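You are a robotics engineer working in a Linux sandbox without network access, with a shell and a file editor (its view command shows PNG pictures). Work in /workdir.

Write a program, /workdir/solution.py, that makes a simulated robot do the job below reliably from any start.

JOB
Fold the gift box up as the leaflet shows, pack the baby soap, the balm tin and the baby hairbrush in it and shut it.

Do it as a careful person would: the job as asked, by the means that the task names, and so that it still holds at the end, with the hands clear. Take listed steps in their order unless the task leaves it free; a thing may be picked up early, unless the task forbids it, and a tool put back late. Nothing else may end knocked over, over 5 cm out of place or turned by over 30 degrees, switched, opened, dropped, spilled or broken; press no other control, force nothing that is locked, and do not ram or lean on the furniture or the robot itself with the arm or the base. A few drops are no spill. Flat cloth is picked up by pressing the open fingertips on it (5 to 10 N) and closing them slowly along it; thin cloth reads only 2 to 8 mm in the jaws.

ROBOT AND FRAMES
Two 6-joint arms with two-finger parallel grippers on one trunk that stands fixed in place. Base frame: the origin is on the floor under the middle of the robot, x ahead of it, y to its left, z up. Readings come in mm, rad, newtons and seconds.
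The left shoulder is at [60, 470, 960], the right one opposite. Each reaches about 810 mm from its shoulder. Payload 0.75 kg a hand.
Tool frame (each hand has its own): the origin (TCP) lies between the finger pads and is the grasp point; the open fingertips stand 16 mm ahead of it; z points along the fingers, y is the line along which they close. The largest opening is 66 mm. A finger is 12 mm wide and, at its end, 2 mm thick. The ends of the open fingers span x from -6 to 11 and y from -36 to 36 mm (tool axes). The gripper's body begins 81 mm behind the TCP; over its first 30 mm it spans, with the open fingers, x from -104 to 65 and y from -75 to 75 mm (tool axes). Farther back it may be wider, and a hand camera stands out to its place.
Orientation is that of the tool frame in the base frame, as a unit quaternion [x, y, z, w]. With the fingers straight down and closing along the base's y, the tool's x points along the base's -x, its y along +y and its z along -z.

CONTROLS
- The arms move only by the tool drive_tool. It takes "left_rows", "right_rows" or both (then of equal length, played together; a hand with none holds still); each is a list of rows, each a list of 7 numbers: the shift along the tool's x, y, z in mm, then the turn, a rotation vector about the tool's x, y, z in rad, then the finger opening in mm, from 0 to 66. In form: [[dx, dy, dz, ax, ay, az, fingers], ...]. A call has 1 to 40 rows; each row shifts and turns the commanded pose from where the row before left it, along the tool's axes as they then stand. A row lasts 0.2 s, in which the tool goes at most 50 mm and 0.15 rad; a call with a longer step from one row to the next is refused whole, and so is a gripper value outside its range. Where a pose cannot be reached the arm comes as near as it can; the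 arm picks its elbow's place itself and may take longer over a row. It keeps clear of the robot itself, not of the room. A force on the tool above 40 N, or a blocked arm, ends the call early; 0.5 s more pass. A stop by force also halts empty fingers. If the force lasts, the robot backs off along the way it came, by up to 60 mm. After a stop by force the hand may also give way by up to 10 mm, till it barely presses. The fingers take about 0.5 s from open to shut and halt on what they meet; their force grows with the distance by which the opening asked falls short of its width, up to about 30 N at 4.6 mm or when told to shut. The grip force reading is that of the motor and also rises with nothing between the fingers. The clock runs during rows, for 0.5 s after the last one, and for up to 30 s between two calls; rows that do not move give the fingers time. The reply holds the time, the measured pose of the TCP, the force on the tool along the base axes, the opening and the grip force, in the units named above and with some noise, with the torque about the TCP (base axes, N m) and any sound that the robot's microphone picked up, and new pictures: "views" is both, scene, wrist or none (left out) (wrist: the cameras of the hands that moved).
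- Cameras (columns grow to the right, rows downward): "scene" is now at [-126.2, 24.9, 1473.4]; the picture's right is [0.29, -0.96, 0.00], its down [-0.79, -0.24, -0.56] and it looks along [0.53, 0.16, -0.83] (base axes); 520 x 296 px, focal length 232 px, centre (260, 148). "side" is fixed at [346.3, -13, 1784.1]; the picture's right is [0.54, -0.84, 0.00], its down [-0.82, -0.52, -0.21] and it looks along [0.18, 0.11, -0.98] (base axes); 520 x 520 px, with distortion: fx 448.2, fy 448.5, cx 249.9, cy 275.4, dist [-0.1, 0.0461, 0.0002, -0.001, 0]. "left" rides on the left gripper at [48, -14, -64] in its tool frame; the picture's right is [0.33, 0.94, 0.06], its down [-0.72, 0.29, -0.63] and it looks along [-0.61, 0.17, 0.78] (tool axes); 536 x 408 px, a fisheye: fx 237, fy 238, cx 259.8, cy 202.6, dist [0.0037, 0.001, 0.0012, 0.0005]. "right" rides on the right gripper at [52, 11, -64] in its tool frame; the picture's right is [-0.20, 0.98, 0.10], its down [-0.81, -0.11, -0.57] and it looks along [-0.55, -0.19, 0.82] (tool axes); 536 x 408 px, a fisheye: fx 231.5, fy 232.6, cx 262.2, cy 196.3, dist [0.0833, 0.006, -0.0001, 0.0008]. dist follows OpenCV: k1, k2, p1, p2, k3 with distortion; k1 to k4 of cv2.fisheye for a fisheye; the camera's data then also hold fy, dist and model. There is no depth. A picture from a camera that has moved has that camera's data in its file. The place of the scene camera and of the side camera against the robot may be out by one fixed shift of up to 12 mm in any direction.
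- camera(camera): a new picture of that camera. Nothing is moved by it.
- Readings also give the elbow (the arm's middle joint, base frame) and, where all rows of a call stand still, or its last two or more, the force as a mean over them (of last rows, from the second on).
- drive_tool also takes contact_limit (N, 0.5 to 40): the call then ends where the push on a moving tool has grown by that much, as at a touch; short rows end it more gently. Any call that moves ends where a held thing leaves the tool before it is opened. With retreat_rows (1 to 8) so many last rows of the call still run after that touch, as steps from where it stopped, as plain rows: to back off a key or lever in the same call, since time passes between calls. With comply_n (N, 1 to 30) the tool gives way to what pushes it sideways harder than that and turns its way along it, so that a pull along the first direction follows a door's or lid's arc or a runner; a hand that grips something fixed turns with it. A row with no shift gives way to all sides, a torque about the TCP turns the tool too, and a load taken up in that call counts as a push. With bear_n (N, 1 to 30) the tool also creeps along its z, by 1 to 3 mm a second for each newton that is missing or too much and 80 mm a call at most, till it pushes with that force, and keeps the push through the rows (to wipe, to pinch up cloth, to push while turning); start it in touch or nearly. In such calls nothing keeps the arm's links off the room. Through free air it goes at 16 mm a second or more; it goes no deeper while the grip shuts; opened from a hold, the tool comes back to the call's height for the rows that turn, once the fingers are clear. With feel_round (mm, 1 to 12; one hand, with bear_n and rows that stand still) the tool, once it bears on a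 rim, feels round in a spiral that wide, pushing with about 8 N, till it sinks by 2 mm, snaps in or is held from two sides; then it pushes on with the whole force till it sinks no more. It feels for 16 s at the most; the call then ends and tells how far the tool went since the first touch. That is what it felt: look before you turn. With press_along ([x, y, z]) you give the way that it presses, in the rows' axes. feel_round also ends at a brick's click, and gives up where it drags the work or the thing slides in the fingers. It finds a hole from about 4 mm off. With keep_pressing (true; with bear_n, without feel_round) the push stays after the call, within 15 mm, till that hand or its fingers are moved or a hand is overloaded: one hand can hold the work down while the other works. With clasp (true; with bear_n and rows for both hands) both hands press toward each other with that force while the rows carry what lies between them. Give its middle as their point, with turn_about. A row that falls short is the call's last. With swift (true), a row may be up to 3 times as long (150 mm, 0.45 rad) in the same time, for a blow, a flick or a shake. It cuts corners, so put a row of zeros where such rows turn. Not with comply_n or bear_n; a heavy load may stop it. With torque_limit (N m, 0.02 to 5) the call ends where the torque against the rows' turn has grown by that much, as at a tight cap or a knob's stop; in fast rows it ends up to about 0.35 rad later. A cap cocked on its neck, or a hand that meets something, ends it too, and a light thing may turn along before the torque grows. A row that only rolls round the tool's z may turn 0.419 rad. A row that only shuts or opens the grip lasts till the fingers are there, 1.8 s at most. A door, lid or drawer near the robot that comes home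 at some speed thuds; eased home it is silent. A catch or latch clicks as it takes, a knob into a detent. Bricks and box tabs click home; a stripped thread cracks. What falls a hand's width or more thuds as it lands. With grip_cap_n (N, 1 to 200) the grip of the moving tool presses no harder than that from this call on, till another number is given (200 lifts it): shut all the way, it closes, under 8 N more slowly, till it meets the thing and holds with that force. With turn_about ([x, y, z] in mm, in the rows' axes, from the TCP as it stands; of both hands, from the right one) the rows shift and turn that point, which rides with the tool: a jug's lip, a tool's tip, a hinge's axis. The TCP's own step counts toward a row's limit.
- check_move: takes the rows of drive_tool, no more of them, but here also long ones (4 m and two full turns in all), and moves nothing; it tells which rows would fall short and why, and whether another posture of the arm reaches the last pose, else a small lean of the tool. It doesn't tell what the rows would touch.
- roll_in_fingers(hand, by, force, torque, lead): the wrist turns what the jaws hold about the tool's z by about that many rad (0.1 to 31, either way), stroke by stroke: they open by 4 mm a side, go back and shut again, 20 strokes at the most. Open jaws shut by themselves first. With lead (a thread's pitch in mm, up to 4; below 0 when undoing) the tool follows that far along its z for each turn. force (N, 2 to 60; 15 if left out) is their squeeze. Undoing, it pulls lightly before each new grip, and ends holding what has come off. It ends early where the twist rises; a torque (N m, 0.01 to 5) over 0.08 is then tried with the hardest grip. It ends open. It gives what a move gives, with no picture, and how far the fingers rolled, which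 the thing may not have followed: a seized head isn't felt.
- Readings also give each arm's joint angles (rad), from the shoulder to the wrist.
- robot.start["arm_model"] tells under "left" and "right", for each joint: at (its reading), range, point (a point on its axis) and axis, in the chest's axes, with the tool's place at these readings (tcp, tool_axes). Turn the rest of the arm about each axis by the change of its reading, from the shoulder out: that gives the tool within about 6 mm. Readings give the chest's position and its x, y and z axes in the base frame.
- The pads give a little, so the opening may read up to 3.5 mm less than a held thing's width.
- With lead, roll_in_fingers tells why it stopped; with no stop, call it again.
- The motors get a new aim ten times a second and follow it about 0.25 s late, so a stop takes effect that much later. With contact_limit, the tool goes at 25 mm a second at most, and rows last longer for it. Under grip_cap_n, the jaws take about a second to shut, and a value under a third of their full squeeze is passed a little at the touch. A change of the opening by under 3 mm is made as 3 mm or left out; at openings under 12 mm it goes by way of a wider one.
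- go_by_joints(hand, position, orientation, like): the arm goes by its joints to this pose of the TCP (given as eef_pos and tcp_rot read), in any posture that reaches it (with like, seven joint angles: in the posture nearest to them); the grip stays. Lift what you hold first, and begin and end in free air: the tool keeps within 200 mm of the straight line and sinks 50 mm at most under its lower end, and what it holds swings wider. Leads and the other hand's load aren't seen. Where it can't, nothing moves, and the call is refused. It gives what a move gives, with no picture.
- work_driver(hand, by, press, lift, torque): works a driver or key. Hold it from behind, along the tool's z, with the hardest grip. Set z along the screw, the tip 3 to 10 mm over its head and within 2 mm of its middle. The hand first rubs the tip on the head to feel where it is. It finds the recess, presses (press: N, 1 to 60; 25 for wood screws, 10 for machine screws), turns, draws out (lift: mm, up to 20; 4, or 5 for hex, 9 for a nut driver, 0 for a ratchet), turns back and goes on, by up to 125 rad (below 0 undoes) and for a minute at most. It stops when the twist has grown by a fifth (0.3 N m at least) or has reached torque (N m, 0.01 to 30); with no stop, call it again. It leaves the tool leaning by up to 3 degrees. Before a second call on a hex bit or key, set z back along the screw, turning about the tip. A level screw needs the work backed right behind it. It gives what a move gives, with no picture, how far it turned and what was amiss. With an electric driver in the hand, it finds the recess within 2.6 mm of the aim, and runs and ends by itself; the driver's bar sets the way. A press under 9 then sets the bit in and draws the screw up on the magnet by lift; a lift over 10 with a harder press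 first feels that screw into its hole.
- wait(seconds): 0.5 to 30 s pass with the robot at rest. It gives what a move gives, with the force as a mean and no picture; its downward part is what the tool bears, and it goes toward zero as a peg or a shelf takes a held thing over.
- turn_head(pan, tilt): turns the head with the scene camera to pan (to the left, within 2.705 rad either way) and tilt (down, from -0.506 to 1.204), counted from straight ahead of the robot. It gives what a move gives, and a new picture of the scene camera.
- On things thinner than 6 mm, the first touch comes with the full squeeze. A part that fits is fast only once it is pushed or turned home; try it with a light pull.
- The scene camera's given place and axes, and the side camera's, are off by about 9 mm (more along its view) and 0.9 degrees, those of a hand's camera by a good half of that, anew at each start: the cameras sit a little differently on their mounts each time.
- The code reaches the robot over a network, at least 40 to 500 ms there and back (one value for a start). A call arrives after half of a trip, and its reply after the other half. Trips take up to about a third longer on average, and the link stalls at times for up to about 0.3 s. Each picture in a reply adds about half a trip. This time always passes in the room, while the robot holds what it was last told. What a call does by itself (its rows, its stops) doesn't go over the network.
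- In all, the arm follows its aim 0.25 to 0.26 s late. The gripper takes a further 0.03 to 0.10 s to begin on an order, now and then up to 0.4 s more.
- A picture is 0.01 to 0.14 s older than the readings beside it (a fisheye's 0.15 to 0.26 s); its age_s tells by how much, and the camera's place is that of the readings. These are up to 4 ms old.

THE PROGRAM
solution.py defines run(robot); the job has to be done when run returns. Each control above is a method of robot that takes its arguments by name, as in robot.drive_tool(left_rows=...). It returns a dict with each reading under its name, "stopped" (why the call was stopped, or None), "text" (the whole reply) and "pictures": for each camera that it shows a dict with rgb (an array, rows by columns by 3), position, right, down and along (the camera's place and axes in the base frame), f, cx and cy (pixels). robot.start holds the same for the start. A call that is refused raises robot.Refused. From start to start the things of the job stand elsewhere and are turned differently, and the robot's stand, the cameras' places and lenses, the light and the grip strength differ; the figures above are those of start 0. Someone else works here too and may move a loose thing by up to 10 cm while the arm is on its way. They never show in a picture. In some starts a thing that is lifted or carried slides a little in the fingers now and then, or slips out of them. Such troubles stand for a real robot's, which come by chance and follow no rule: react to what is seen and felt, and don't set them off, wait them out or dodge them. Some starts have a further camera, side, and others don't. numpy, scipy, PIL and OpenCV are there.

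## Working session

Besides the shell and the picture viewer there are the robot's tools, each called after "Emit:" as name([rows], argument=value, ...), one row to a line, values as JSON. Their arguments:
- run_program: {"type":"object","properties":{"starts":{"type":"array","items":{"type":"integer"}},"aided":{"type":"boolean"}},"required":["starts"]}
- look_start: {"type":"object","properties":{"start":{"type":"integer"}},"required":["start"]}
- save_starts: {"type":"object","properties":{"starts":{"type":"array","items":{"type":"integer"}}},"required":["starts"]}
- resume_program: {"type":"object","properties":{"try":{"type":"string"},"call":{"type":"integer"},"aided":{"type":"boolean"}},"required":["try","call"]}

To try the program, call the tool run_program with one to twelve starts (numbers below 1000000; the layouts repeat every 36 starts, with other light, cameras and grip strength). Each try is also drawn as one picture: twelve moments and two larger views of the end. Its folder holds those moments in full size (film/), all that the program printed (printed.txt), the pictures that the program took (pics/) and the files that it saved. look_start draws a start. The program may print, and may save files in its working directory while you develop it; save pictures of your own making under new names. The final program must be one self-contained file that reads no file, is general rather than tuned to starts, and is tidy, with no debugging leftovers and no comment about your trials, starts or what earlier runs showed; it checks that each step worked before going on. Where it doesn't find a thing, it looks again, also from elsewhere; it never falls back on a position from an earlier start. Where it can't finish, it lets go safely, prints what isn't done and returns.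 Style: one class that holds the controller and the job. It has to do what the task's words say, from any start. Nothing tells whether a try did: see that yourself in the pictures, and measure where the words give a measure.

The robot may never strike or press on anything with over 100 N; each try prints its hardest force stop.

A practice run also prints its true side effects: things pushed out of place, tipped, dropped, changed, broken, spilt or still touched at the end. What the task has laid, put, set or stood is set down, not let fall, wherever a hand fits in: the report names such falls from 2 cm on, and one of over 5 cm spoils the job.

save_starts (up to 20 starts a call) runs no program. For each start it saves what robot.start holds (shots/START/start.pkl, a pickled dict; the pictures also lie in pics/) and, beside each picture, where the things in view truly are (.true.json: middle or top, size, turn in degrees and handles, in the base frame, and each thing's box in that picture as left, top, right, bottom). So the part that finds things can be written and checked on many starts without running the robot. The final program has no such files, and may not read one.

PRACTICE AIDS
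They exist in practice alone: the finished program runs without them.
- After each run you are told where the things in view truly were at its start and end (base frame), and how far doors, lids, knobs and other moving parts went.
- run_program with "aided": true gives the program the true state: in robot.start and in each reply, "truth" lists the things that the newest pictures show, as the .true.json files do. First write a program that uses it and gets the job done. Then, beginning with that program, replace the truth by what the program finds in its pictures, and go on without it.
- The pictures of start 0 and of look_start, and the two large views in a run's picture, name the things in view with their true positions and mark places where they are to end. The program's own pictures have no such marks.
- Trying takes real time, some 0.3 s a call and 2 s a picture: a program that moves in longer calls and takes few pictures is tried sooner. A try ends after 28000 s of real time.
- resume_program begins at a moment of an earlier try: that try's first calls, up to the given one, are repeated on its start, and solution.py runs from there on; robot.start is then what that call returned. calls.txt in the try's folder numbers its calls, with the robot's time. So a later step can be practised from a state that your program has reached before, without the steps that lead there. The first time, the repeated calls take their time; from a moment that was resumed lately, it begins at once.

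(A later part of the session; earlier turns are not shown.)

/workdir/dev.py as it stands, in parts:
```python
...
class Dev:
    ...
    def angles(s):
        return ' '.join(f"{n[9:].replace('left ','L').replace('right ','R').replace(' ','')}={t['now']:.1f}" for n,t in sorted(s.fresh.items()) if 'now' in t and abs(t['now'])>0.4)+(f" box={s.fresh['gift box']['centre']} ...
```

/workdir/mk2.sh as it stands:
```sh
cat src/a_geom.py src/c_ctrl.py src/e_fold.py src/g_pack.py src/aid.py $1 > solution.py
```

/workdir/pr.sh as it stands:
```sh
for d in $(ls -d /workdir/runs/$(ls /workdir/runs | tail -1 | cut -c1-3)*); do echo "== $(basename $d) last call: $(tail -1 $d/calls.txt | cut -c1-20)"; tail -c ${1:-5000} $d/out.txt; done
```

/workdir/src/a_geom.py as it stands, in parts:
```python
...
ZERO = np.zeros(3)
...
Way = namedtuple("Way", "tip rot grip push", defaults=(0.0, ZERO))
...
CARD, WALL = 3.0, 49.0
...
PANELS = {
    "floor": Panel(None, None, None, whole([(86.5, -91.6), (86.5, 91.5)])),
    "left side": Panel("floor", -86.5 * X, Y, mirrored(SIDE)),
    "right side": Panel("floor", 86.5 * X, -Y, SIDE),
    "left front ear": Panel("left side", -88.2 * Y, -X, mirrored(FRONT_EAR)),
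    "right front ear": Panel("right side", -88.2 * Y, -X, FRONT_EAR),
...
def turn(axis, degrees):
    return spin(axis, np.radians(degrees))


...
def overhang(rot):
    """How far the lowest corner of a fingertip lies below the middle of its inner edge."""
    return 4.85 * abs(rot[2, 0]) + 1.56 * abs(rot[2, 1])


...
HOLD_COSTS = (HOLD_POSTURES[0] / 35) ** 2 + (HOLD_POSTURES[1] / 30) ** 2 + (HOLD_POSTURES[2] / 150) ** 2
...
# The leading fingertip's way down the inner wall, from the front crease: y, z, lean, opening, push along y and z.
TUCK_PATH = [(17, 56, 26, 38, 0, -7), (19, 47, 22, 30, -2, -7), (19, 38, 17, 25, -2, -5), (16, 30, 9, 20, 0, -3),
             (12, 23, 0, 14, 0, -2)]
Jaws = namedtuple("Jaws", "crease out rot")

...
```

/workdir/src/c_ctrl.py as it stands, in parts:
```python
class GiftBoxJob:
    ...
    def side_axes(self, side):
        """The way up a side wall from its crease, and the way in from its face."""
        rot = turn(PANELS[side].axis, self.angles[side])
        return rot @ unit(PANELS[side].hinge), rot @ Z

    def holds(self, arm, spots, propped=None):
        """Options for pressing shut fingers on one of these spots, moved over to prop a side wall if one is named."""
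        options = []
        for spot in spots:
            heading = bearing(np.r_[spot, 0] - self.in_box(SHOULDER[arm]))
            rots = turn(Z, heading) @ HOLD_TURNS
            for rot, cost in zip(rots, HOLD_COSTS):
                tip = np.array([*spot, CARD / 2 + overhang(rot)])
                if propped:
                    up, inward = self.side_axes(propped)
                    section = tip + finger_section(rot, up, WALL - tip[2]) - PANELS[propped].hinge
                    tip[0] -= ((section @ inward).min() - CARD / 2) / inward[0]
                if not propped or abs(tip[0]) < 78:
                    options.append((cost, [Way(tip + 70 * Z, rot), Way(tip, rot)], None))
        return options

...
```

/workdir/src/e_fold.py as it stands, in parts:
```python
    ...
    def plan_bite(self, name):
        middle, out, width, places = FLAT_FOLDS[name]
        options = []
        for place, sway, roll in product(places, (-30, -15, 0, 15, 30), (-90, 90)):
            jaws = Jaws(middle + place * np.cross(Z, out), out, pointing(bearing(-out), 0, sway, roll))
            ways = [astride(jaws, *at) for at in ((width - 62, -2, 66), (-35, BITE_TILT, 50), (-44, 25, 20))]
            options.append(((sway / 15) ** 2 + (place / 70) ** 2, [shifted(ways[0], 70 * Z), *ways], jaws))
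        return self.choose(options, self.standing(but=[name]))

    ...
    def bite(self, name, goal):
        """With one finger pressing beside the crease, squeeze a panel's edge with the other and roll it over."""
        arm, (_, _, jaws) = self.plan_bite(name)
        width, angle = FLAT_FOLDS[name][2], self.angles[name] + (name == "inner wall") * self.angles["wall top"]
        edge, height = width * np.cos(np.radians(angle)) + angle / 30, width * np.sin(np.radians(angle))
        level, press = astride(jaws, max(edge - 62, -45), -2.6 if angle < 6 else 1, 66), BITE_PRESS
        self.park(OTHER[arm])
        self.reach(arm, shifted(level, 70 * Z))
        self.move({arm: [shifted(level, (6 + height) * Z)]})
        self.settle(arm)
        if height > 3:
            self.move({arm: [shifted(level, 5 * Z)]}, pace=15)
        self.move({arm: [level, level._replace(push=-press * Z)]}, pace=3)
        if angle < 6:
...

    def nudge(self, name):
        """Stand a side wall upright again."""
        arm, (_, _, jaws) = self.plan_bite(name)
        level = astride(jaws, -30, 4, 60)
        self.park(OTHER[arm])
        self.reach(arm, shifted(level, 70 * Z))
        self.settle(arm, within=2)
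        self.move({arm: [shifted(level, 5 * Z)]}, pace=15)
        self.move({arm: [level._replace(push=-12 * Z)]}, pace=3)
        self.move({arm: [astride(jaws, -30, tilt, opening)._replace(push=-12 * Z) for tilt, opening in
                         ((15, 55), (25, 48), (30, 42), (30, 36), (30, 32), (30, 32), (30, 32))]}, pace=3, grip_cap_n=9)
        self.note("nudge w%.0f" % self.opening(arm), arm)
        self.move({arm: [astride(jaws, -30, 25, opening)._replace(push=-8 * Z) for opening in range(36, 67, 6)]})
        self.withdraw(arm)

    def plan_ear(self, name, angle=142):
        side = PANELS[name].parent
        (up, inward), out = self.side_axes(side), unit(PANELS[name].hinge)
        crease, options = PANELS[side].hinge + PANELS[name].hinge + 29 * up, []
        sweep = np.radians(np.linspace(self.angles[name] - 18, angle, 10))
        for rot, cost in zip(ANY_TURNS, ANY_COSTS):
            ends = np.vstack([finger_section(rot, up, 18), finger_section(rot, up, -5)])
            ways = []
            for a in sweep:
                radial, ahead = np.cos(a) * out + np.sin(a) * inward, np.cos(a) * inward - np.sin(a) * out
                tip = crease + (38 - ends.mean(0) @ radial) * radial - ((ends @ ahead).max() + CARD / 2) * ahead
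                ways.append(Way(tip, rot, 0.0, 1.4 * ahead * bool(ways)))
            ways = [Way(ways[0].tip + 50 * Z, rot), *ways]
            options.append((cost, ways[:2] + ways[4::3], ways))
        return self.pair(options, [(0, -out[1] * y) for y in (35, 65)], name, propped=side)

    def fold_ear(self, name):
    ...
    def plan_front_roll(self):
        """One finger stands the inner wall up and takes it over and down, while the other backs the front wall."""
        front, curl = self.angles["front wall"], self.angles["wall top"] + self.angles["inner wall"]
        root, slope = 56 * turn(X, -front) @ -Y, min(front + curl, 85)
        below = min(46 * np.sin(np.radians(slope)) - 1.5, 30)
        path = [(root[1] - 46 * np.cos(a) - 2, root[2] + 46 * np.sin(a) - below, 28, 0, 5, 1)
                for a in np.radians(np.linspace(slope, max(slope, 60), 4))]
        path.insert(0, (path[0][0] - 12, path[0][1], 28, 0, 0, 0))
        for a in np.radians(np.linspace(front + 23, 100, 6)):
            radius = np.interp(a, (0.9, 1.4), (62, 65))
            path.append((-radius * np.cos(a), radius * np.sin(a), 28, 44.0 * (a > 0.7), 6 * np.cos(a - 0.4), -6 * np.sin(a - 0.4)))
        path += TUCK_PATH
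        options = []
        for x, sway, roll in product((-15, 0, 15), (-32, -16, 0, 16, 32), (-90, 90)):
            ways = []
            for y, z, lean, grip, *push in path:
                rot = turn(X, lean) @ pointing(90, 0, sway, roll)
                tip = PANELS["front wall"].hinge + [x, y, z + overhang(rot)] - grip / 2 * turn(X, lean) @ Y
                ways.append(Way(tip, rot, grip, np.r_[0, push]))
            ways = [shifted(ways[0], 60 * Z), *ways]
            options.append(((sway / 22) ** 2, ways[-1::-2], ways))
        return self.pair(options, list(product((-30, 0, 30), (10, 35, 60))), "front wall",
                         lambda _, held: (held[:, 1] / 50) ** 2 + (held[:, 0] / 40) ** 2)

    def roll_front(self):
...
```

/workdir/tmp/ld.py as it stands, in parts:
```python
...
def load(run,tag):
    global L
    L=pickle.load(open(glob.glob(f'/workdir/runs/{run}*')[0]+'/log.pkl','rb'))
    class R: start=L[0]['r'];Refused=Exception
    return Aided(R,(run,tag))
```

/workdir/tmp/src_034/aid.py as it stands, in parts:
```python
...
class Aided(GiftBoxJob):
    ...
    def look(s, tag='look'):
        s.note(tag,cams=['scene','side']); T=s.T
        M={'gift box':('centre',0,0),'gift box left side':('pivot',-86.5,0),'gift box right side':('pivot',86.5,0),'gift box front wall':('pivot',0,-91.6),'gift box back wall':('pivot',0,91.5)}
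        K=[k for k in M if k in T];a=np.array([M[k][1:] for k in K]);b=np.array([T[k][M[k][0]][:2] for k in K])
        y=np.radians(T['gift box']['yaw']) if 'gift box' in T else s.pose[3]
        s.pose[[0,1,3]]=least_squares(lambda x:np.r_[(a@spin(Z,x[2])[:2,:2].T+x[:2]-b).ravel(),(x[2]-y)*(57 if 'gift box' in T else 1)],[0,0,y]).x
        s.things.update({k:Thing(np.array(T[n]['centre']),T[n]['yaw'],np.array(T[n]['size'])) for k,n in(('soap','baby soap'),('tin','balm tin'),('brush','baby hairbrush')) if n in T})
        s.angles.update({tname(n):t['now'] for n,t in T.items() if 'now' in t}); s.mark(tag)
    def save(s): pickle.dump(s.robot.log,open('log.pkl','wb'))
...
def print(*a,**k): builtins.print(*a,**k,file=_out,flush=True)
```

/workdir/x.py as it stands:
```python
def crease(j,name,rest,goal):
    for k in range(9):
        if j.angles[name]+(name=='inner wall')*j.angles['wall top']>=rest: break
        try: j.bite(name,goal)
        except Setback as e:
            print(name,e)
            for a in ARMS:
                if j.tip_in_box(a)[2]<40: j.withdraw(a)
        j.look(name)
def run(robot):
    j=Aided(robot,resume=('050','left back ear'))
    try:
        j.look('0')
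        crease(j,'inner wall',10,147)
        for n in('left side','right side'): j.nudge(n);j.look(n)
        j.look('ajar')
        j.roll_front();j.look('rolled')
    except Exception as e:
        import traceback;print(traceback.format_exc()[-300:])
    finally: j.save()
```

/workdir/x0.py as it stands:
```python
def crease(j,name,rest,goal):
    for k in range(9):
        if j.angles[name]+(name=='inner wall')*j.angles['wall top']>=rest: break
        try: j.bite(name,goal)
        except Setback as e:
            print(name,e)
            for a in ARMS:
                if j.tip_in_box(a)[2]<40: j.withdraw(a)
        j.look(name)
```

Emit:
resume_program(try="050_start32", call=315, aided=true)

```text
start 32: the program ran to its end; ended at 826 s after 98 calls; force stops 1, the hardest at 41 N; side effects: gift box is still touched; gift box front is still touched; gift box inner is still touched; picture: runs/060_start32/film.png
truly, at the start (base frame, mm): gift box middle [457.0, 95.0, 740.0], turned 14.0 degrees; baby soap middle [346.0, -157.0, 750.0], turned 79.0 degrees; gift box inside top [457.0, 97.0, 741.0], turned 14.0 degrees; balm tin middle [319.0, -75.0, 748.0], turned 162.0 degrees; baby hairbrush middle [639.0, -236.0, 748.0], turned 158.0 degrees; gift box left side middle [349.0, 68.0, 740.0], turned to 0.0 degrees (shut 90.0, open 0.0); gift box left back ear middle [322.0, 181.0, 740.0], turned to 0.0 degrees (shut 90.0, open 0.0); gift box left front ear middle [378.0, -46.0, 740.0], turned to -0.0 degrees (shut 90.0, open 0.0); gift box inner wall middle [498.0, -72.0, 740.0], turned to 0.0 degrees (shut 90.0, open 0.0); gift box back wall middle [429.0, 208.0, 740.0], turned to -0.0 degrees (shut 90.0, open 0.0); gift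 box front wall middle [485.0, -18.0, 740.0], turned to -0.0 degrees (shut 90.0, open 0.0); gift box wall top middle [492.0, -45.0, 740.0], turned to -0.0 degrees (shut 90.0, open 0.0); gift box right side middle [565.0, 122.0, 740.0], turned to 0.0 degrees (shut 90.0, open 0.0); gift box left lid wing middle [304.0, 294.0, 740.0], turned to 0.0 degrees (shut 90.0, open 0.0); gift box lid middle [402.0, 315.0, 740.0], turned to 0.0 degrees (shut 90.0, open 0.0); gift box right back ear middle [537.0, 234.0, 740.0], turned to 0.0 degrees (shut 90.0, open 0.0)
truly, at the end (base frame, mm): gift box middle [404.0, 43.0, 740.0], turned 8.0 degrees; baby soap middle [379.0, -303.0, 750.0], turned 14.0 degrees; gift box inside top [404.0, 44.0, 741.0], turned 8.0 degrees; balm tin middle [487.0, -310.0, 748.0], turned 103.0 degrees; baby hairbrush middle [639.0, -236.0, 748.0], turned 158.0 degrees; gift box wall top middle [417.0, -48.0, 792.0], turned to 8.2 degrees (shut 90.0, open 0.0); gift box inner wall middle [414.0, -25.0, 786.0], turned to 103.4 degrees (shut 90.0, open 0.0); gift box front wall middle [417.0, -48.0, 764.0], turned to 90.0 degrees (shut 90.0, open 0.0); gift box right front ear middle [476.0, -37.0, 767.0], turned to 89.9 degrees (shut 90.0, open 0.0); gift box left front ear middle [357.0, -53.0, 767.0], turned to 89.8 degrees (shut 90.0, open 0.0); gift box right back ear middle [453.0, 140.0, 767.0], turned to 86.1 degrees (shut 90.0, open 0.0); gift box back wall middle [388.0, 158.0, 740.0], turned to 0.0 degrees (shut 90.0, open 0.0); gift box left back ear middle [330.0, 126.0, 767.0], turned to 79.7 degrees (shut 90.0, open 0.0); gift box right side middle [492.0, 55.0, 764.0], turned to 84.2 degrees (shut 90.0, open 0.0); gift box left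 side middle [316.0, 30.0, 764.0], turned to 84.5 degrees (shut 90.0, open 0.0); gift box lid middle [373.0, 268.0, 740.0], turned to 0.0 degrees (shut 90.0, open 0.0)
truly, parts that move: gift box left side turns from 90 (shut) to 0 (open) degrees: 0 at the start, 0 to 92 on the way, 84.5 at the end; gift box left back ear turns from 90 (shut) to 0 (open) degrees: 0 at the start, 0 to 80 on the way, 79.7 at the end; gift box left front ear turns from 90 (shut) to 0 (open) degrees: -0 at the start, -0 to 103.1 on the way, 89.8 at the end; gift box inner wall turns from 90 (shut) to 0 (open) degrees: 0 at the start, 0 to 104.9 on the way, 103.4 at the end; gift box back wall turns from 90 (shut) to 0 (open) degrees: -0 at the start, -0 to 0.1 on the way, 0 at the end; gift box front wall turns from 90 (shut) to 0 (open) degrees: -0 at the start, -0.1 to 91.5 on the way, 90 at the end; gift box wall top turns from 90 (shut) to 0 (open) degrees: -0 at the start, -0.1 to 13.7 on the way, 8.2 at the end; gift box right side turns from 90 (shut) to 0 (open) degrees: 0 at the start, 0 to 92.1 on the way, 84.2 at the end
```

```bash
cd /workdir && sh pr.sh
```

```text
== 060_start32 last call: 413 825.8 s drive_to
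#2 0 
#17 t35 w55 h-12.7 g11 r:m(-2,-0,-3) F(-5,-7,27) innerwall=35 walltop=11 
#21 inner wall innerwall=14 box(1,5,0,0,t0)
#27 nudge w39 l:m(-8,-0,3) F(-4,3,13) Lside=92 box(5,-0,0,1,t0)
#31 left side Lside=84 box(13,-1,0,2,t0)
#40 nudge w34 l:m(6,5,1) F(5,-2,14) Rside=92 box(-7,1,0,0,t0)
#44 right side Rside=81 box(-10,1,0,0,t0)
#46 ajar 
6.165496613713175 right [ 0.    0.47 -0.88] [ 0.   35.    3.12] [-0.08 -0.35 -0.93]
#55 roll r:m(-5,2,0) F(-4,-7,2) l:m(0,1,1) F(-2,4,17) 
#58 roll r:m(-2,0,-0) F(-2,-6,-1) l:m(1,1,1) F(-2,5,17) innerwall=22 walltop=4 
#61 roll r:m(0,-0,0) F(-3,-6,-0) l:m(2,2,1) F(-2,5,18) innerwall=30 walltop=9 box(2,1,0,1,t0)
#64 roll r:m(1,-1,2) F(-3,-6,1) l:m(2,3,1) F(-1,5,18) innerwall=42 walltop=13 box(3,1,0,1,t0)
#67 roll r:m(2,-1,1) F(-2,-7,3) l:m(2,3,1) F(-2,6,18) frontwall=2 innerwall=73 walltop=11 box(3,1,0,1,t0)
#70 roll r:m(3,-2,-3) F(2,-4,-2) l:m(2,3,1) F(-3,6,19) frontwall=13 innerwall=76 walltop=11 box(3,1,0,1,t0)
#73 roll r:m(-3,4,1) F(5,-1,-1) l:m(1,2,1) F(-1,5,19) frontwall=31 innerwall=82 walltop=10 box(3,1,0,1,t0)
#76 roll r:m(-3,1,0) F(-0,-3,-1) l:m(2,3,1) F(-2,3,17) frontwall=43 innerwall=78 walltop=10 box(3,1,0,1,t0)
#79 roll r:m(-2,-3,-7) F(-3,-4,2) l:m(2,3,1) F(-1,2,16) frontwall=50 innerwall=90 Lside=82 Rfrontear=78 Rside=78 walltop=10 box(3,1,0,1,t0)
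#82 roll r:m(0,-3,-4) F(-3,-4,2) l:m(2,3,1) F(-2,3,16) frontwall=61 innerwall=90 Lfrontear=83 Lside=81 Rfrontear=81 Rside=77 walltop=9 box(3,1,0,1,t0)
#85 roll r:m(1,0,3) F(-5,-4,8) l:m(2,3,1) F(-0,3,14) frontwall=68 innerwall=92 Lfrontear=84 Lside=80 Rfrontear=92 Rside=77 walltop=10 box(3,1,0,1,t0)
#88 roll r:m(1,3,6) F(-6,-4,14) l:m(3,2,1) F(-1,2,15) frontwall=80 innerwall=96 Lfrontear=88 Lside=80 Rfrontear=107 walltop=6 box(3,1,0,1,t0)
#91 roll r:m(1,6,11) F(-8,-2,18) l:m(3,2,1) F(-0,2,15) frontwall=87 innerwall=97 Lfrontear=98 Lside=82 Rfrontear=117 Rside=85 walltop=5 box(3,1,0,1,t0)
#94 roll r:m(1,12,16) F(-7,-3,24) l:m(3,2,1) F(1,2,14) frontwall=92 innerwall=98 Lfrontear=103 Rfrontear=124 Rside=90 walltop=7 box(3,1,0,1,t0)
#97 roll r:m(1,12,21) F(-12,-7,32) l:m(3,2,1) F(0,2,14) frontwall=91 innerwall=102 Lfrontear=101 Rfrontear=122 Rside=92 walltop=7 box(3,1,0,1,t0)
**o)
    ~~~~~~~~~~~~~^^^^^^^^^^^^
  File "solution.py", line 326, in drive
    raise Setback(self.reading["stopped"])
<run_path>.Setback: stopped in row 3 (right hand): the force on the tool passed its limit at 41 N (the readings are from after the stop); the commanded pose is now the measured one
```

```bash
cd /workdir && export OMP_NUM_THREADS=1 && python3 - <<'E'
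p='src/e_fold.py';s=open(p).read()
a=s.index('        for a in np.radians(np.linspace(front + 23');b=s.index('        options = []\n        for x, sway, roll in product((-15')
s=s[:a]+'''        for a in np.radians(np.linspace(front + 23, 86, 5)):
            radius = np.interp(a, (0.8, 1.4), (62, 66))
            path.append((-radius * np.cos(a), radius * np.sin(a), 28, 44.0 * (a > 0.7), 5 * np.cos(a - 0.6), -3 * np.sin(a - 0.6)))
        path += TUCK_PATH
'''+s[b:]
open(p,'w').write(s)
p='src/a_geom.py';s=open(p).read()
a=s.index("TUCK_PATH =");b=s.index('Jaws = namedtuple')
s=s[:a]+'''TUCK_PATH = [(10, 67, 35, 40, 3, -2), (21, 66, 38, 31, 3, -2), (22, 56, 28, 27, 0, -6), (21, 47, 21, 25, -2, -7),
             (19, 38, 15, 22, -2, -5), (16, 30, 8, 18, 0, -3), (12, 23, 0, 14, 0, -2)]
'''+s[b:]
open(p,'w').write(s)
E
cat x0.py - > x.py <<'E'
def run(robot):
    j=Aided(robot,resume=('060','ajar'))
    try:
        j.roll_front();j.look('rolled')
    except Exception as e:
        import traceback;print(traceback.format_exc()[-200:])
    finally: j.save()
E
sh mk2.sh x.py
```

```text
(no output)
```

Emit:
resume_program(try="060_start32", call=361, aided=true)

```text
start 32: the program ran to its end; ended at 821 s after 48 calls; force stops 1, the hardest at 42 N; side effects: gift box is still touched; gift box front is still touched; gift box inner is still touched; picture: runs/061_start32/film.png
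truly, at the start (base frame, mm): gift box middle [457.0, 95.0, 740.0], turned 14.0 degrees; baby soap middle [346.0, -157.0, 750.0], turned 79.0 degrees; gift box inside top [457.0, 97.0, 741.0], turned 14.0 degrees; balm tin middle [319.0, -75.0, 748.0], turned 162.0 degrees; baby hairbrush middle [639.0, -236.0, 748.0], turned 158.0 degrees; gift box left side middle [349.0, 68.0, 740.0], turned to 0.0 degrees (shut 90.0, open 0.0); gift box left back ear middle [322.0, 181.0, 740.0], turned to 0.0 degrees (shut 90.0, open 0.0); gift box left front ear middle [378.0, -46.0, 740.0], turned to -0.0 degrees (shut 90.0, open 0.0); gift box inner wall middle [498.0, -72.0, 740.0], turned to 0.0 degrees (shut 90.0, open 0.0); gift box back wall middle [429.0, 208.0, 740.0], turned to -0.0 degrees (shut 90.0, open 0.0); gift box front wall middle [485.0, -18.0, 740.0], turned to -0.0 degrees (shut 90.0, open 0.0); gift box wall top middle [492.0, -45.0, 740.0], turned to -0.0 degrees (shut 90.0, open 0.0); gift box right side middle [565.0, 122.0, 740.0], turned to 0.0 degrees (shut 90.0, open 0.0); gift box left lid wing middle [304.0, 294.0, 740.0], turned to 0.0 degrees (shut 90.0, open 0.0); gift box lid middle [402.0, 315.0, 740.0], turned to 0.0 degrees (shut 90.0, open 0.0); gift box right back ear middle [537.0, 234.0, 740.0], turned to 0.0 degrees (shut 90.0, open 0.0)
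truly, at the end (base frame, mm): gift box middle [405.0, 43.0, 740.0], turned 8.0 degrees; baby soap middle [379.0, -303.0, 750.0], turned 14.0 degrees; gift box inside top [404.0, 45.0, 741.0], turned 8.0 degrees; balm tin middle [487.0, -310.0, 748.0], turned 103.0 degrees; baby hairbrush middle [639.0, -236.0, 748.0], turned 158.0 degrees; gift box wall top middle [417.0, -47.0, 792.0], turned to 9.0 degrees (shut 90.0, open 0.0); gift box inner wall middle [414.0, -23.0, 791.0], turned to 91.3 degrees (shut 90.0, open 0.0); gift box front wall middle [417.0, -47.0, 764.0], turned to 90.2 degrees (shut 90.0, open 0.0); gift box right front ear middle [478.0, -35.0, 769.0], turned to 90.7 degrees (shut 90.0, open 0.0); gift box left front ear middle [355.0, -52.0, 769.0], turned to 90.7 degrees (shut 90.0, open 0.0); gift box back wall middle [388.0, 158.0, 740.0], turned to 0.0 degrees (shut 90.0, open 0.0); gift box right back ear middle [455.0, 141.0, 769.0], turned to 86.1 degrees (shut 90.0, open 0.0); gift box left back ear middle [328.0, 126.0, 769.0], turned to 79.7 degrees (shut 90.0, open 0.0); gift box right side middle [495.0, 56.0, 764.0], turned to 79.7 degrees (shut 90.0, open 0.0); gift box left side middle [315.0, 30.0, 764.0], turned to 79.7 degrees (shut 90.0, open 0.0); gift box lid middle [373.0, 268.0, 740.0], turned to -0.0 degrees (shut 90.0, open 0.0)
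truly, parts that move: gift box left side turns from 90 (shut) to 0 (open) degrees: 0 at the start, 0 to 92 on the way, 79.7 at the end; gift box left back ear turns from 90 (shut) to 0 (open) degrees: 0 at the start, 0 to 80 on the way, 79.7 at the end; gift box left front ear turns from 90 (shut) to 0 (open) degrees: -0 at the start, -0 to 95.5 on the way, 90.7 at the end; gift box inner wall turns from 90 (shut) to 0 (open) degrees: 0 at the start, 0 to 91.3 on the way, 91.3 at the end; gift box back wall turns from 90 (shut) to 0 (open) degrees: -0 at the start, -0 to 0.1 on the way, 0 at the end; gift box front wall turns from 90 (shut) to 0 (open) degrees: -0 at the start, -0.1 to 91.3 on the way, 90.2 at the end; gift box wall top turns from 90 (shut) to 0 (open) degrees: -0 at the start, -0.1 to 13.7 on the way, 9 at the end; gift box right side turns from 90 (shut) to 0 (open) degrees: 0 at the start, 0 to 92 on the way, 79.7 at the end
```

```bash
cd /workdir && sh pr.sh | tail -n +7 | sed 's/ l:m[^ ]* F[^ ]*//'
```

```text
#20 roll r:m(2,-1,1) F(-1,-6,3) frontwall=2 innerwall=72 walltop=11 box(3,1,0,1,t0)
#23 roll r:m(2,-3,-2) F(0,-4,-2) frontwall=14 innerwall=73 walltop=11 box(3,1,0,1,t0)
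#26 roll r:m(-3,5,2) F(5,-1,-1) frontwall=33 innerwall=80 walltop=10 box(3,1,0,1,t0)
#29 roll r:m(-2,2,2) F(-2,-2,-0) frontwall=47 innerwall=73 Rfrontear=77 Rside=79 walltop=9 box(3,1,0,1,t0)
#32 roll r:m(-3,-1,-7) F(-3,-5,3) frontwall=56 innerwall=85 Lfrontear=82 Lside=81 Rfrontear=79 Rside=78 walltop=10 box(3,1,0,1,t0)
#35 roll r:m(-1,0,-1) F(-0,-2,3) frontwall=68 innerwall=76 Lfrontear=84 Lside=80 Rfrontear=83 Rside=76 walltop=8 box(3,1,0,1,t0)
#38 roll r:m(1,-0,0) F(-4,-4,4) frontwall=84 innerwall=65 Lfrontear=88 Lside=80 Rfrontear=88 Rside=76 walltop=5 box(3,1,0,1,t0)
#41 roll r:m(-0,2,4) F(-7,-3,12) frontwall=90 innerwall=72 Lfrontear=90 Lside=80 Rfrontear=92 Rside=77 walltop=5 box(3,1,0,1,t0)
#44 roll r:m(0,4,9) F(-8,-3,20) frontwall=91 innerwall=81 Lfrontear=94 Lside=80 Rfrontear=94 Rside=78 walltop=6 box(3,1,0,1,t0)
#47 roll r:m(0,5,15) F(-13,-8,27) frontwall=91 innerwall=86 Lfrontear=95 Lside=80 Rfrontear=95 Rside=79 walltop=8 box(3,1,0,1,t0)
eading["stopped"])
<run_path>.Setback: stopped in row 3 (right hand): the force on the tool passed its limit at 42 N (the readings are from after the stop); the commanded pose is now the measured one
```

```bash
cd /workdir && export OMP_NUM_THREADS=1
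python3 - <<'E'
p='src/e_fold.py';s=open(p).read()
a=s.index('    def nudge');b=s.index('    def plan_ear')
s=s[:a]+s[b:]
s=s.replace("def plan_ear(self, name, angle=142)","def plan_ear(self, name, angle=149)").replace("max(edge - 62, -45)","max(edge - 62, -width - 2)")
open(p,'w').write(s)
p='src/c_ctrl.py';s=open(p).read()
s=s.replace('''        """The way up a side wall from its crease, and the way in from its face."""
        rot = turn(PANELS[side].axis, self.angles[side])''','''        """The way up a side wall that is propped from within, and the way in from its face."""
        rot = turn(PANELS[side].axis, min(self.angles[side], 85))''')
s=s.replace('''            for rot, cost in zip(rots, HOLD_COSTS):
                tip = np.array([*spot, CARD / 2 + overhang(rot)])
''','''            for rot, cost in zip(rots, HOLD_COSTS):
                tip, inward = np.array([*spot, CARD / 2 + overhang(rot)]), ZERO
''').replace("options.append((cost, [Way(tip + 70 * Z, rot), Way(tip, rot)], None))","options.append((cost, [Way(tip + 70 * Z + 18 * inward, rot), Way(tip, rot)], None))")
open(p,'w').write(s)
E
cat x0.py - > x.py <<'E'
def run(robot):
    j=Aided(robot,resume=('036','slid'))
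    try:
        j.look('0')
        for n in('right side','left side'): crease(j,n,92,167)
        for n in('right front ear','left front ear','right back ear','left back ear'):
            j.fold_ear(n);j.look(n)
        crease(j,'inner wall',10,147)
        j.look('ajar')
        j.roll_front();j.look('rolled')
    except Exception as e:
        import traceback;print(traceback.format_exc()[-200:])
    finally: j.save()
E
sh mk2.sh x.py
```

```text
(no output)
```

Emit:
resume_program(try="036_start32", call=42, aided=true)

```text
start 32: the program ran to its end; ended at 599 s after 247 calls; force stops 0; side effects: none; picture: runs/062_start32/film.png
truly, at the start (base frame, mm): gift box middle [457.0, 95.0, 740.0], turned 14.0 degrees; baby soap middle [346.0, -157.0, 750.0], turned 79.0 degrees; gift box inside top [457.0, 97.0, 741.0], turned 14.0 degrees; balm tin middle [319.0, -75.0, 748.0], turned 162.0 degrees; baby hairbrush middle [639.0, -236.0, 748.0], turned 158.0 degrees; gift box left side middle [349.0, 68.0, 740.0], turned to 0.0 degrees (shut 90.0, open 0.0); gift box left back ear middle [322.0, 181.0, 740.0], turned to 0.0 degrees (shut 90.0, open 0.0); gift box left front ear middle [378.0, -46.0, 740.0], turned to -0.0 degrees (shut 90.0, open 0.0); gift box inner wall middle [498.0, -72.0, 740.0], turned to 0.0 degrees (shut 90.0, open 0.0); gift box back wall middle [429.0, 208.0, 740.0], turned to -0.0 degrees (shut 90.0, open 0.0); gift box front wall middle [485.0, -18.0, 740.0], turned to -0.0 degrees (shut 90.0, open 0.0); gift box wall top middle [492.0, -45.0, 740.0], turned to -0.0 degrees (shut 90.0, open 0.0); gift box right side middle [565.0, 122.0, 740.0], turned to 0.0 degrees (shut 90.0, open 0.0);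 gift box left lid wing middle [304.0, 294.0, 740.0], turned to 0.0 degrees (shut 90.0, open 0.0); gift box lid middle [402.0, 315.0, 740.0], turned to 0.0 degrees (shut 90.0, open 0.0); gift box right back ear middle [537.0, 234.0, 740.0], turned to 0.0 degrees (shut 90.0, open 0.0)
truly, at the end (base frame, mm): gift box middle [439.0, 57.0, 740.0], turned 17.0 degrees; baby soap middle [379.0, -303.0, 750.0], turned 14.0 degrees; gift box inside top [438.0, 58.0, 741.0], turned 17.0 degrees; balm tin middle [487.0, -310.0, 748.0], turned 103.0 degrees; baby hairbrush middle [639.0, -236.0, 748.0], turned 158.0 degrees; gift box left back ear middle [309.0, 132.0, 765.0], turned to -39.2 degrees (shut 90.0, open 0.0); gift box left front ear middle [394.0, -80.0, 764.0], turned to 4.7 degrees (shut 90.0, open 0.0); gift box left side middle [358.0, 32.0, 764.0], turned to 94.3 degrees (shut 90.0, open 0.0); gift box back wall middle [405.0, 168.0, 740.0], turned to -0.0 degrees (shut 90.0, open 0.0); gift box front wall middle [473.0, -55.0, 740.0], turned to 0.1 degrees (shut 90.0, open 0.0); gift box wall top middle [481.0, -81.0, 740.0], turned to 1.2 degrees (shut 90.0, open 0.0); gift box inner wall middle [489.0, -107.0, 741.0], turned to 1.3 degrees (shut 90.0, open 0.0); gift box right side middle [524.0, 83.0, 764.0], turned to 83.7 degrees (shut 90.0, open 0.0); gift box right back ear middle [506.0, 194.0, 762.0], turned to -31.9 degrees (shut 90.0, open 0.0); gift box left lid wing middle [275.0, 248.0, 740.0], turned to 0.0 degrees (shut 90.0, open 0.0); gift box lid middle [373.0, 274.0, 740.0], turned to 0.0 degrees (shut 90.0, open 0.0)
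truly, parts that move: gift box left side turns from 90 (shut) to 0 (open) degrees: 0 at the start, 0 to 161.9 on the way, 94.3 at the end; gift box left back ear turns from 90 (shut) to 0 (open) degrees: 0 at the start, -76 to 0.1 on the way, -39.2 at the end; gift box left front ear turns from 90 (shut) to 0 (open) degrees: -0 at the start, -75.7 to 25.7 on the way, 4.7 at the end; gift box inner wall turns from 90 (shut) to 0 (open) degrees: 0 at the start, 0 to 1.8 on the way, 1.3 at the end; gift box back wall turns from 90 (shut) to 0 (open) degrees: -0 at the start, -0 to 1.7 on the way, -0 at the end; gift box front wall turns from 90 (shut) to 0 (open) degrees: -0 at the start, -7.7 to 0.2 on the way, 0.1 at the end; gift box wall top turns from 90 (shut) to 0 (open) degrees: -0 at the start, -0 to 4.3 on the way, 1.2 at the end; gift box right side turns from 90 (shut) to 0 (open) degrees: 0 at the start, 0 to 156.1 on the way, 83.7 at the end
```

```bash
cd /workdir && sh pr.sh 9000 | sed '/roll/s/ l:m[^ ]* F[^ ]*//'
```

```text
== 062_start32 last call: 289 598.3 s camera
#2 0 
#14 t35 w50 h-9.9 g7 l:m(-0,4,-1) F(1,1,31) Rside=41 box(-3,1,0,1,t0)
#18 right side Rside=18 box(-5,1,0,1,t0)
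#29 t35 w51 h-11.8 g7 l:m(1,2,-1) F(6,-5,18) Rside=60 
#33 right side Rside=29 box(-3,1,0,-0,t0)
#42 t35 w45 h-15.4 g0 l:m(-0,4,-0) F(-1,0,26) Rside=74 box(-2,1,0,1,t0)
#46 right side Rside=38 box(-4,2,0,-0,t0)
#56 t35 w19 h-24.5 g0 l:m(0,0,1) F(6,-4,20) Rside=123 
#60 right side Rside=68 box(-5,3,0,-0,t0)
#73 t18 w20 h-40.1 g5 l:m(-1,0,6) F(1,0,23) Rbackear=-20 Rfrontear=-20 Rside=145 
#77 right side Rbackear=-7 Rfrontear=-7 Rside=85 box(-3,2,0,-0,t0)
#88 t18 w21 h-43.7 g5 l:m(1,3,6) F(1,-0,25) Rbackear=-28 Rfrontear=-27 Rside=148 box(-2,0,0,1,t0)
#92 right side Rbackear=-10 Rfrontear=-10 Rside=87 box(-3,1,0,-0,t0)
#104 t18 w21 h-44.4 g5 l:m(2,0,6) F(-1,3,25) Rbackear=-36 Rfrontear=-35 Rside=150 
#108 right side Rbackear=-16 Rfrontear=-15 Rside=89 box(-2,-0,0,-0,t0)
#118 t18 w20 h-47.7 g3 l:m(-2,3,5) F(-4,5,26) Rbackear=-55 Rfrontear=-55 Rside=156 box(-3,3,0,1,t0)
#122 right side Rbackear=-32 Rfrontear=-32 Rside=93 box(-3,2,0,-0,t0)
#133 t35 w55 h-10.2 g11 r:m(1,-3,-2) F(-6,-6,28) Lside=45 
#137 left side Lside=20 box(3,3,0,-1,t0)
#148 t35 w51 h-12.3 g7 l:m(-0,1,-1) F(-4,2,23) Lside=64 
#152 left side Lside=32 
#164 t35 w22 h-4.5 g0 l:m(-1,0,-1) F(0,0,24) Lside=93 box(4,0,0,-0,t0)
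#168 left side Lside=51 box(4,0,0,-0,t0)
#180 t18 w21 h-25.7 g4 l:m(-0,3,1) F(0,2,30) Lside=134 
#184 left side Lside=77 box(4,-2,0,-0,t0)
#195 t18 w21 h-42.6 g7 l:m(2,0,7) F(0,2,35) Lbackear=-32 Lfrontear=-32 Lside=150 
#199 left side Lbackear=-16 Lfrontear=-16 Lside=88 box(2,-1,0,-0,t0)
#212 t18 w20 h-46.5 g4 l:m(4,1,2) F(2,-1,27) Lbackear=-76 Lfrontear=-76 Lside=162 
#216 left side Lbackear=-39 Lfrontear=-39 Lside=94 
2.346331981057973 right [ 0.23  0.39 -0.89] [69.22 35.    1.9 ] [ 0.16 -0.2  -0.97]
#226 ear r:m(2,2,0) F(-1,-1,0) l:m(-0,2,-0) F(-1,2,10) Rfrontear=150 Rside=84 box(2,-0,0,0,t0)
#231 right front ear Rfrontear=84 Rside=84 box(2,-0,0,0,t0)
4.454717543575095 right [ 0.  0. -1.] [-66.62  65.     4.37] [-0.12 -0.62 -0.77]
#242 ear r:m(-19,17,-1) F(-2,-3,0) l:m(7,4,2) F(1,2,9) Lfrontear=5 box(22,21,0,14,t0)
#247 left front ear Lfrontear=5 box(22,21,0,14,t0)
j.look(n)
    ~~~~~~~~~~^^^
  File "solution.py", line 619, in fold_ear
    _, arm, ways, hold = self.plan_ear(name)
    ^^^^^^^^^^^^^^^^^^
ValueError: not enough values to unpack (expected 4, got 1)
```

```bash
cd /workdir && export OMP_NUM_THREADS=1
python3 - <<'E'
p='src/c_ctrl.py';s=open(p).read()
s=s.replace('''                    tip[0] -= ((section @ inward).min() - CARD / 2) / inward[0]
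                if not propped or abs(tip[0]) < 78:
                    options.append((cost, [Way(tip + 70 * Z + 18 * inward, rot), Way(tip, rot)], None))
''','''                    corner = section[(section @ inward).argmin()]
                    tip[0] -= (corner @ inward - CARD / 2) / inward[0]
                    if abs(tip[0]) > 78 or abs(corner[1]) > 78:
                        continue
                options.append((cost, [Way(tip + 70 * Z + 18 * inward, rot), Way(tip, rot)], None))
''')
open(p,'w').write(s)
E
cat x0.py - > x.py <<'E'
def run(robot):
    j=Aided(robot,resume=('062','right front ear'))
    try:
        for n in('left front ear','right back ear','left back ear'):
            j.fold_ear(n);j.look(n)
        crease(j,'inner wall',10,147)
        j.look('ajar')
        j.roll_front();j.look('rolled')
    except Exception as e:
        import traceback;print(traceback.format_exc()[-200:])
    finally: j.save()
E
sh mk2.sh x.py
```

```text
(no output)
```

Emit:
resume_program(try="062_start32", call=273, aided=true)

```text
start 32: the program ran to its end; ended at 791 s after 118 calls; force stops 1, the hardest at 44 N; side effects: gift box is still touched; gift box front is still touched; gift box inner is still touched; picture: runs/063_start32/film.png
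truly, at the start (base frame, mm): gift box middle [457.0, 95.0, 740.0], turned 14.0 degrees; baby soap middle [346.0, -157.0, 750.0], turned 79.0 degrees; gift box inside top [457.0, 97.0, 741.0], turned 14.0 degrees; balm tin middle [319.0, -75.0, 748.0], turned 162.0 degrees; baby hairbrush middle [639.0, -236.0, 748.0], turned 158.0 degrees; gift box left side middle [349.0, 68.0, 740.0], turned to 0.0 degrees (shut 90.0, open 0.0); gift box left back ear middle [322.0, 181.0, 740.0], turned to 0.0 degrees (shut 90.0, open 0.0); gift box left front ear middle [378.0, -46.0, 740.0], turned to -0.0 degrees (shut 90.0, open 0.0); gift box inner wall middle [498.0, -72.0, 740.0], turned to 0.0 degrees (shut 90.0, open 0.0); gift box back wall middle [429.0, 208.0, 740.0], turned to -0.0 degrees (shut 90.0, open 0.0); gift box front wall middle [485.0, -18.0, 740.0], turned to -0.0 degrees (shut 90.0, open 0.0); gift box wall top middle [492.0, -45.0, 740.0], turned to -0.0 degrees (shut 90.0, open 0.0); gift box right side middle [565.0, 122.0, 740.0], turned to 0.0 degrees (shut 90.0, open 0.0); gift box left lid wing middle [304.0, 294.0, 740.0], turned to 0.0 degrees (shut 90.0, open 0.0); gift box lid middle [402.0, 315.0, 740.0], turned to 0.0 degrees (shut 90.0, open 0.0); gift box right back ear middle [537.0, 234.0, 740.0], turned to 0.0 degrees (shut 90.0, open 0.0)
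truly, at the end (base frame, mm): gift box middle [420.0, 38.0, 740.0], turned 4.0 degrees; baby soap middle [379.0, -303.0, 750.0], turned 14.0 degrees; gift box inside top [420.0, 39.0, 741.0], turned 4.0 degrees; balm tin middle [487.0, -310.0, 748.0], turned 103.0 degrees; baby hairbrush middle [639.0, -236.0, 748.0], turned 158.0 degrees; gift box wall top middle [426.0, -52.0, 792.0], turned to 11.5 degrees (shut 90.0, open 0.0); gift box inner wall middle [425.0, -27.0, 792.0], turned to 85.8 degrees (shut 90.0, open 0.0); gift box front wall middle [426.0, -53.0, 764.0], turned to 91.3 degrees (shut 90.0, open 0.0); gift box right front ear middle [487.0, -41.0, 767.0], turned to 99.3 degrees (shut 90.0, open 0.0); gift box left front ear middle [364.0, -51.0, 769.0], turned to 96.3 degrees (shut 90.0, open 0.0); gift box right back ear middle [476.0, 131.0, 767.0], turned to 87.3 degrees (shut 90.0, open 0.0); gift box back wall middle [412.0, 154.0, 740.0], turned to 0.0 degrees (shut 90.0, open 0.0); gift box left back ear middle [350.0, 125.0, 768.0], turned to 82.2 degrees (shut 90.0, open 0.0); gift box right side middle [509.0, 44.0, 764.0], turned to 83.0 degrees (shut 90.0, open 0.0); gift box left side middle [330.0, 31.0, 764.0], turned to 80.6 degrees (shut 90.0, open 0.0); gift box lid middle [404.0, 264.0, 740.0], turned to -0.0 degrees (shut 90.0, open 0.0)
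truly, parts that move: gift box left side turns from 90 (shut) to 0 (open) degrees: 0 at the start, 0 to 161.9 on the way, 80.6 at the end; gift box left back ear turns from 90 (shut) to 0 (open) degrees: 0 at the start, -76 to 147.9 on the way, 82.2 at the end; gift box left front ear turns from 90 (shut) to 0 (open) degrees: -0 at the start, -75.7 to 148.7 on the way, 96.3 at the end; gift box inner wall turns from 90 (shut) to 0 (open) degrees: 0 at the start, 0 to 85.8 on the way, 85.8 at the end; gift box back wall turns from 90 (shut) to 0 (open) degrees: -0 at the start, -0 to 0.1 on the way, 0 at the end; gift box front wall turns from 90 (shut) to 0 (open) degrees: -0 at the start, -0.1 to 92.6 on the way, 91.3 at the end; gift box wall top turns from 90 (shut) to 0 (open) degrees: -0 at the start, -0 to 13.9 on the way, 11.5 at the end; gift box right side turns from 90 (shut) to 0 (open) degrees: 0 at the start, 0 to 156.1 on the way, 83 at the end
```

```bash
cd /workdir && sh pr.sh 9000 | sed '/roll/s/ l:m[^ ]* F[^ ]*//'
```

```text
== 063_start32 last call: 391 790.4 s drive_to
6.540118271703106 right [ 0.    0.26 -0.97] [-74.48  65.     1.9 ] [-0.2  -0.17 -0.97]
#10 ear r:m(-3,2,-1) F(-3,-3,-0) l:m(-1,2,1) F(0,1,12) Lfrontear=149 Lside=82 
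#15 left front ear Lfrontear=83 Lside=82 
11.17573258782844 left [-0.   -0.26 -0.97] [ 75.42 -35.     2.67] [ 0.17  0.2  -0.97]
#27 ear l:m(3,-3,1) F(1,-1,1) r:m(-2,0,-2) F(-1,0,11) Rbackear=156 
#32 right back ear Rbackear=88 
6.0379539219050935 left [-0.   -0.26 -0.97] [-70.12 -65.     1.5 ] [ 0.  0. -1.]
#44 ear l:m(0,-1,-0) F(-2,2,2) r:m(-3,-4,-1) F(-2,-2,7) Lbackear=148 Lfrontear=69 box(0,-4,0,-1,t0)
#49 left back ear Lbackear=82 Lfrontear=69 Lside=81 box(0,-4,0,-1,t0)
#62 t35 w57 h-15.6 g11 r:m(-1,0,-2) F(-2,-5,28) innerwall=36 walltop=10 box(0,-2,0,-0,t0)
#66 inner wall innerwall=15 box(-1,6,0,1,t0)
#68 ajar 
6.167936663432812 right [ 0.    0.47 -0.88] [ 0.   35.    3.12] [-0.05 -0.36 -0.93]
#78 roll r:m(-1,2,1) F(-4,-8,3) 
#81 roll r:m(1,1,3) F(-2,-4,-1) innerwall=23 walltop=5 box(2,0,0,-0,t0)
#84 roll r:m(1,-1,2) F(-2,-6,-0) frontwall=2 innerwall=30 walltop=8 box(2,0,0,-0,t0)
#87 roll r:m(2,-2,2) F(-2,-8,2) innerwall=42 walltop=12 box(2,0,0,-0,t0)
#90 roll r:m(1,-1,-2) F(-2,-5,2) frontwall=2 innerwall=72 walltop=11 box(2,0,0,1,t0)
#93 roll r:m(1,-0,-2) F(0,-4,-2) frontwall=17 innerwall=76 walltop=11 box(2,0,0,1,t0)
#96 roll r:m(-1,4,2) F(4,-2,-1) frontwall=38 innerwall=74 Lfrontear=75 walltop=9 box(2,0,0,-0,t0)
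#99 roll r:m(-2,-1,0) F(1,-3,-2) frontwall=51 innerwall=66 Lfrontear=79 walltop=8 box(2,0,0,-0,t0)
#102 roll r:m(-2,1,-4) F(-3,-4,3) frontwall=65 innerwall=75 Lfrontear=83 Rfrontear=85 walltop=9 box(2,0,0,-0,t0)
#105 roll r:m(-2,0,-1) F(1,-1,2) frontwall=80 innerwall=62 Lfrontear=87 Rfrontear=88 walltop=7 box(2,0,0,-0,t0)
#108 roll r:m(-1,0,-1) F(-2,-3,2) frontwall=89 innerwall=59 Lfrontear=89 Rfrontear=89 walltop=6 box(2,0,0,-0,t0)
#111 roll r:m(-1,3,3) F(-5,-3,11) frontwall=90 innerwall=70 Lfrontear=91 Rfrontear=90 walltop=7 box(2,0,0,-0,t0)
#114 roll r:m(-2,4,8) F(-9,-4,20) frontwall=91 innerwall=77 Lfrontear=91 Rfrontear=91 walltop=9 box(2,0,0,-0,t0)
#117 roll r:m(-1,5,15) F(-15,-8,27) frontwall=93 innerwall=83 Lfrontear=104 Rfrontear=116 walltop=10 box(2,0,0,-0,t0)
eading["stopped"])
<run_path>.Setback: stopped in row 3 (right hand): the force on the tool passed its limit at 44 N (the readings are from after the stop); the commanded pose is now the measured one
```

```bash
cd /workdir && python3 - <<'E'
import pickle,cv2,numpy as np
L=pickle.load(open('runs/063_start32/log.pkl','rb'))
I=[]
for i in (107,110,113,116):
    c=L[i]['r']['pictures']['right']['rgb'][::-1,::-1][90:330,90:450]
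    I.append(cv2.resize((255*(c[:,:,::-1]/255.)**.6).astype(np.uint8),None,fx=2,fy=2,interpolation=cv2.INTER_CUBIC));r=L[i-1]['r'];print(r['right_grip_width'],r['right_gripper_force'],r['right_wrist_torque'])
cv2.imwrite('tmp/a.png',np.vstack([np.hstack(I[:2]),np.hstack(I[2:])]))
E
```

```text
30.8 0.0 [-0.05, 0.06, 0.09]
26.7 0.0 [-0.01, 0.15, 0.01]
26.2 0.1 [-0.01, 0.32, -0.13]
22.7 1.5 [0.06, 0.44, -0.1]
```

View /workdir/tmp/a.png

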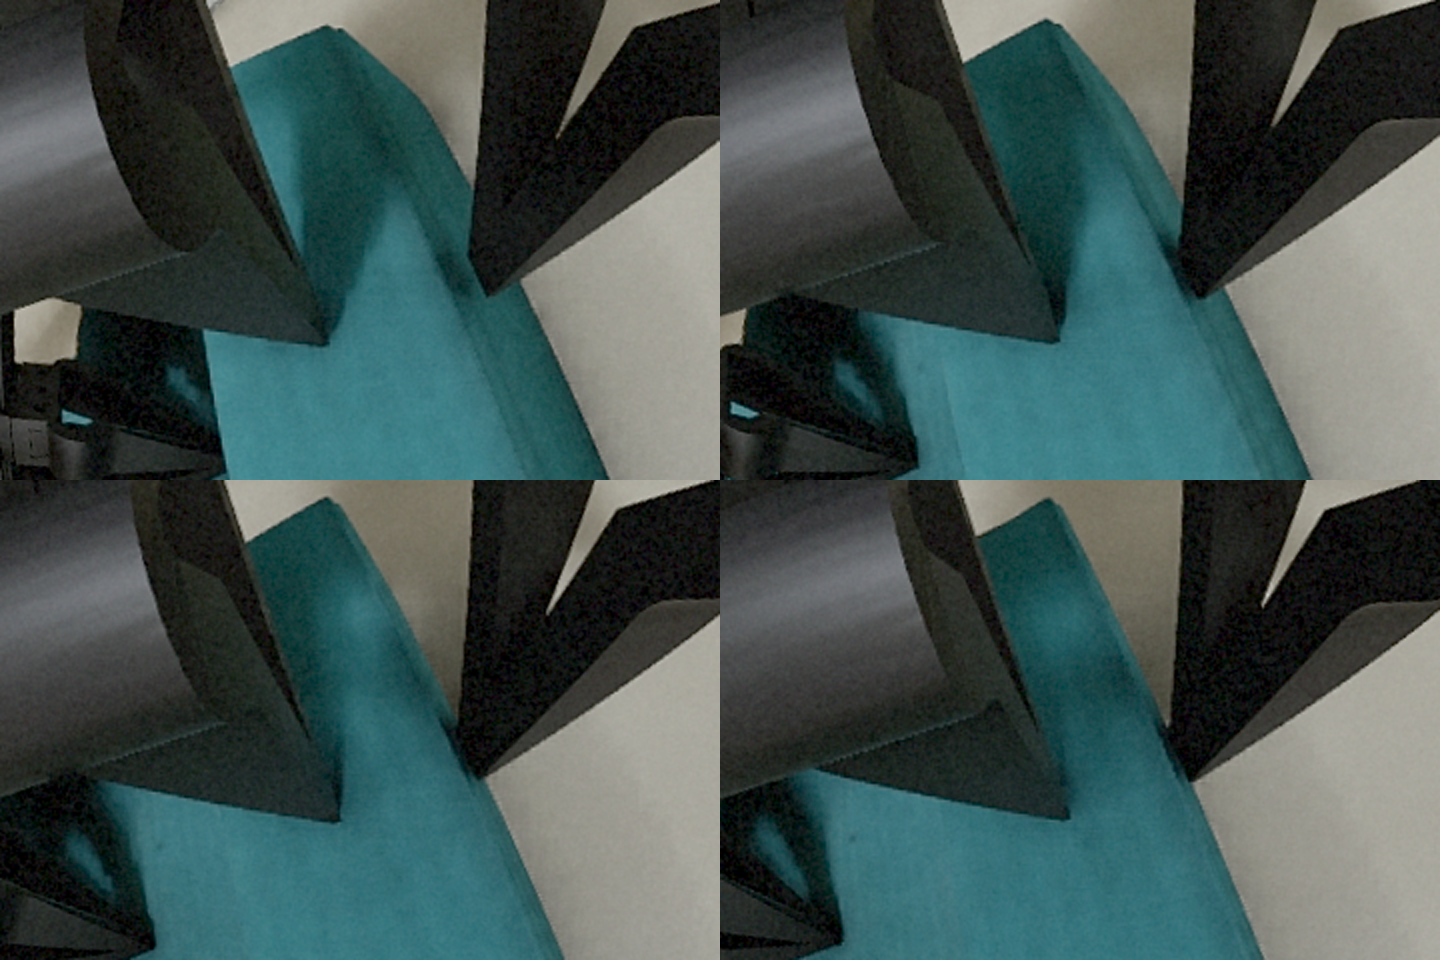

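```bash
cd /workdir && export OMP_NUM_THREADS=1
python3 - <<'E'
p='src/a_geom.py';s=open(p).read()
a=s.index("TUCK_PATH =");b=s.index('Jaws = namedtuple')
s=s[:a]+'''TUCK_PATH = [(9, 66, 28, 46, 3, -2), (17, 58, 28, 46, 0, -4), (20, 49, 26, 44, -2, -6), (20, 41, 22, 38, -2, -6),
             (18, 33, 14, 25, -1, -4), (15, 27, 7, 18, 0, -3), (12, 22, 0, 14, 0, -2)]
'''+s[b:]
open(p,'w').write(s)
E
cat x0.py - > x.py <<'E'
def run(robot):
    j=Aided(robot,resume=('050','left back ear'))
    try:
        crease(j,'inner wall',10,147)
        j.look('ajar')
        j.roll_front();j.look('rolled')
    except Exception as e:
        import traceback;print(traceback.format_exc()[-200:])
    finally: j.save()
E
sh mk2.sh x.py
```

```text
(no output)
```

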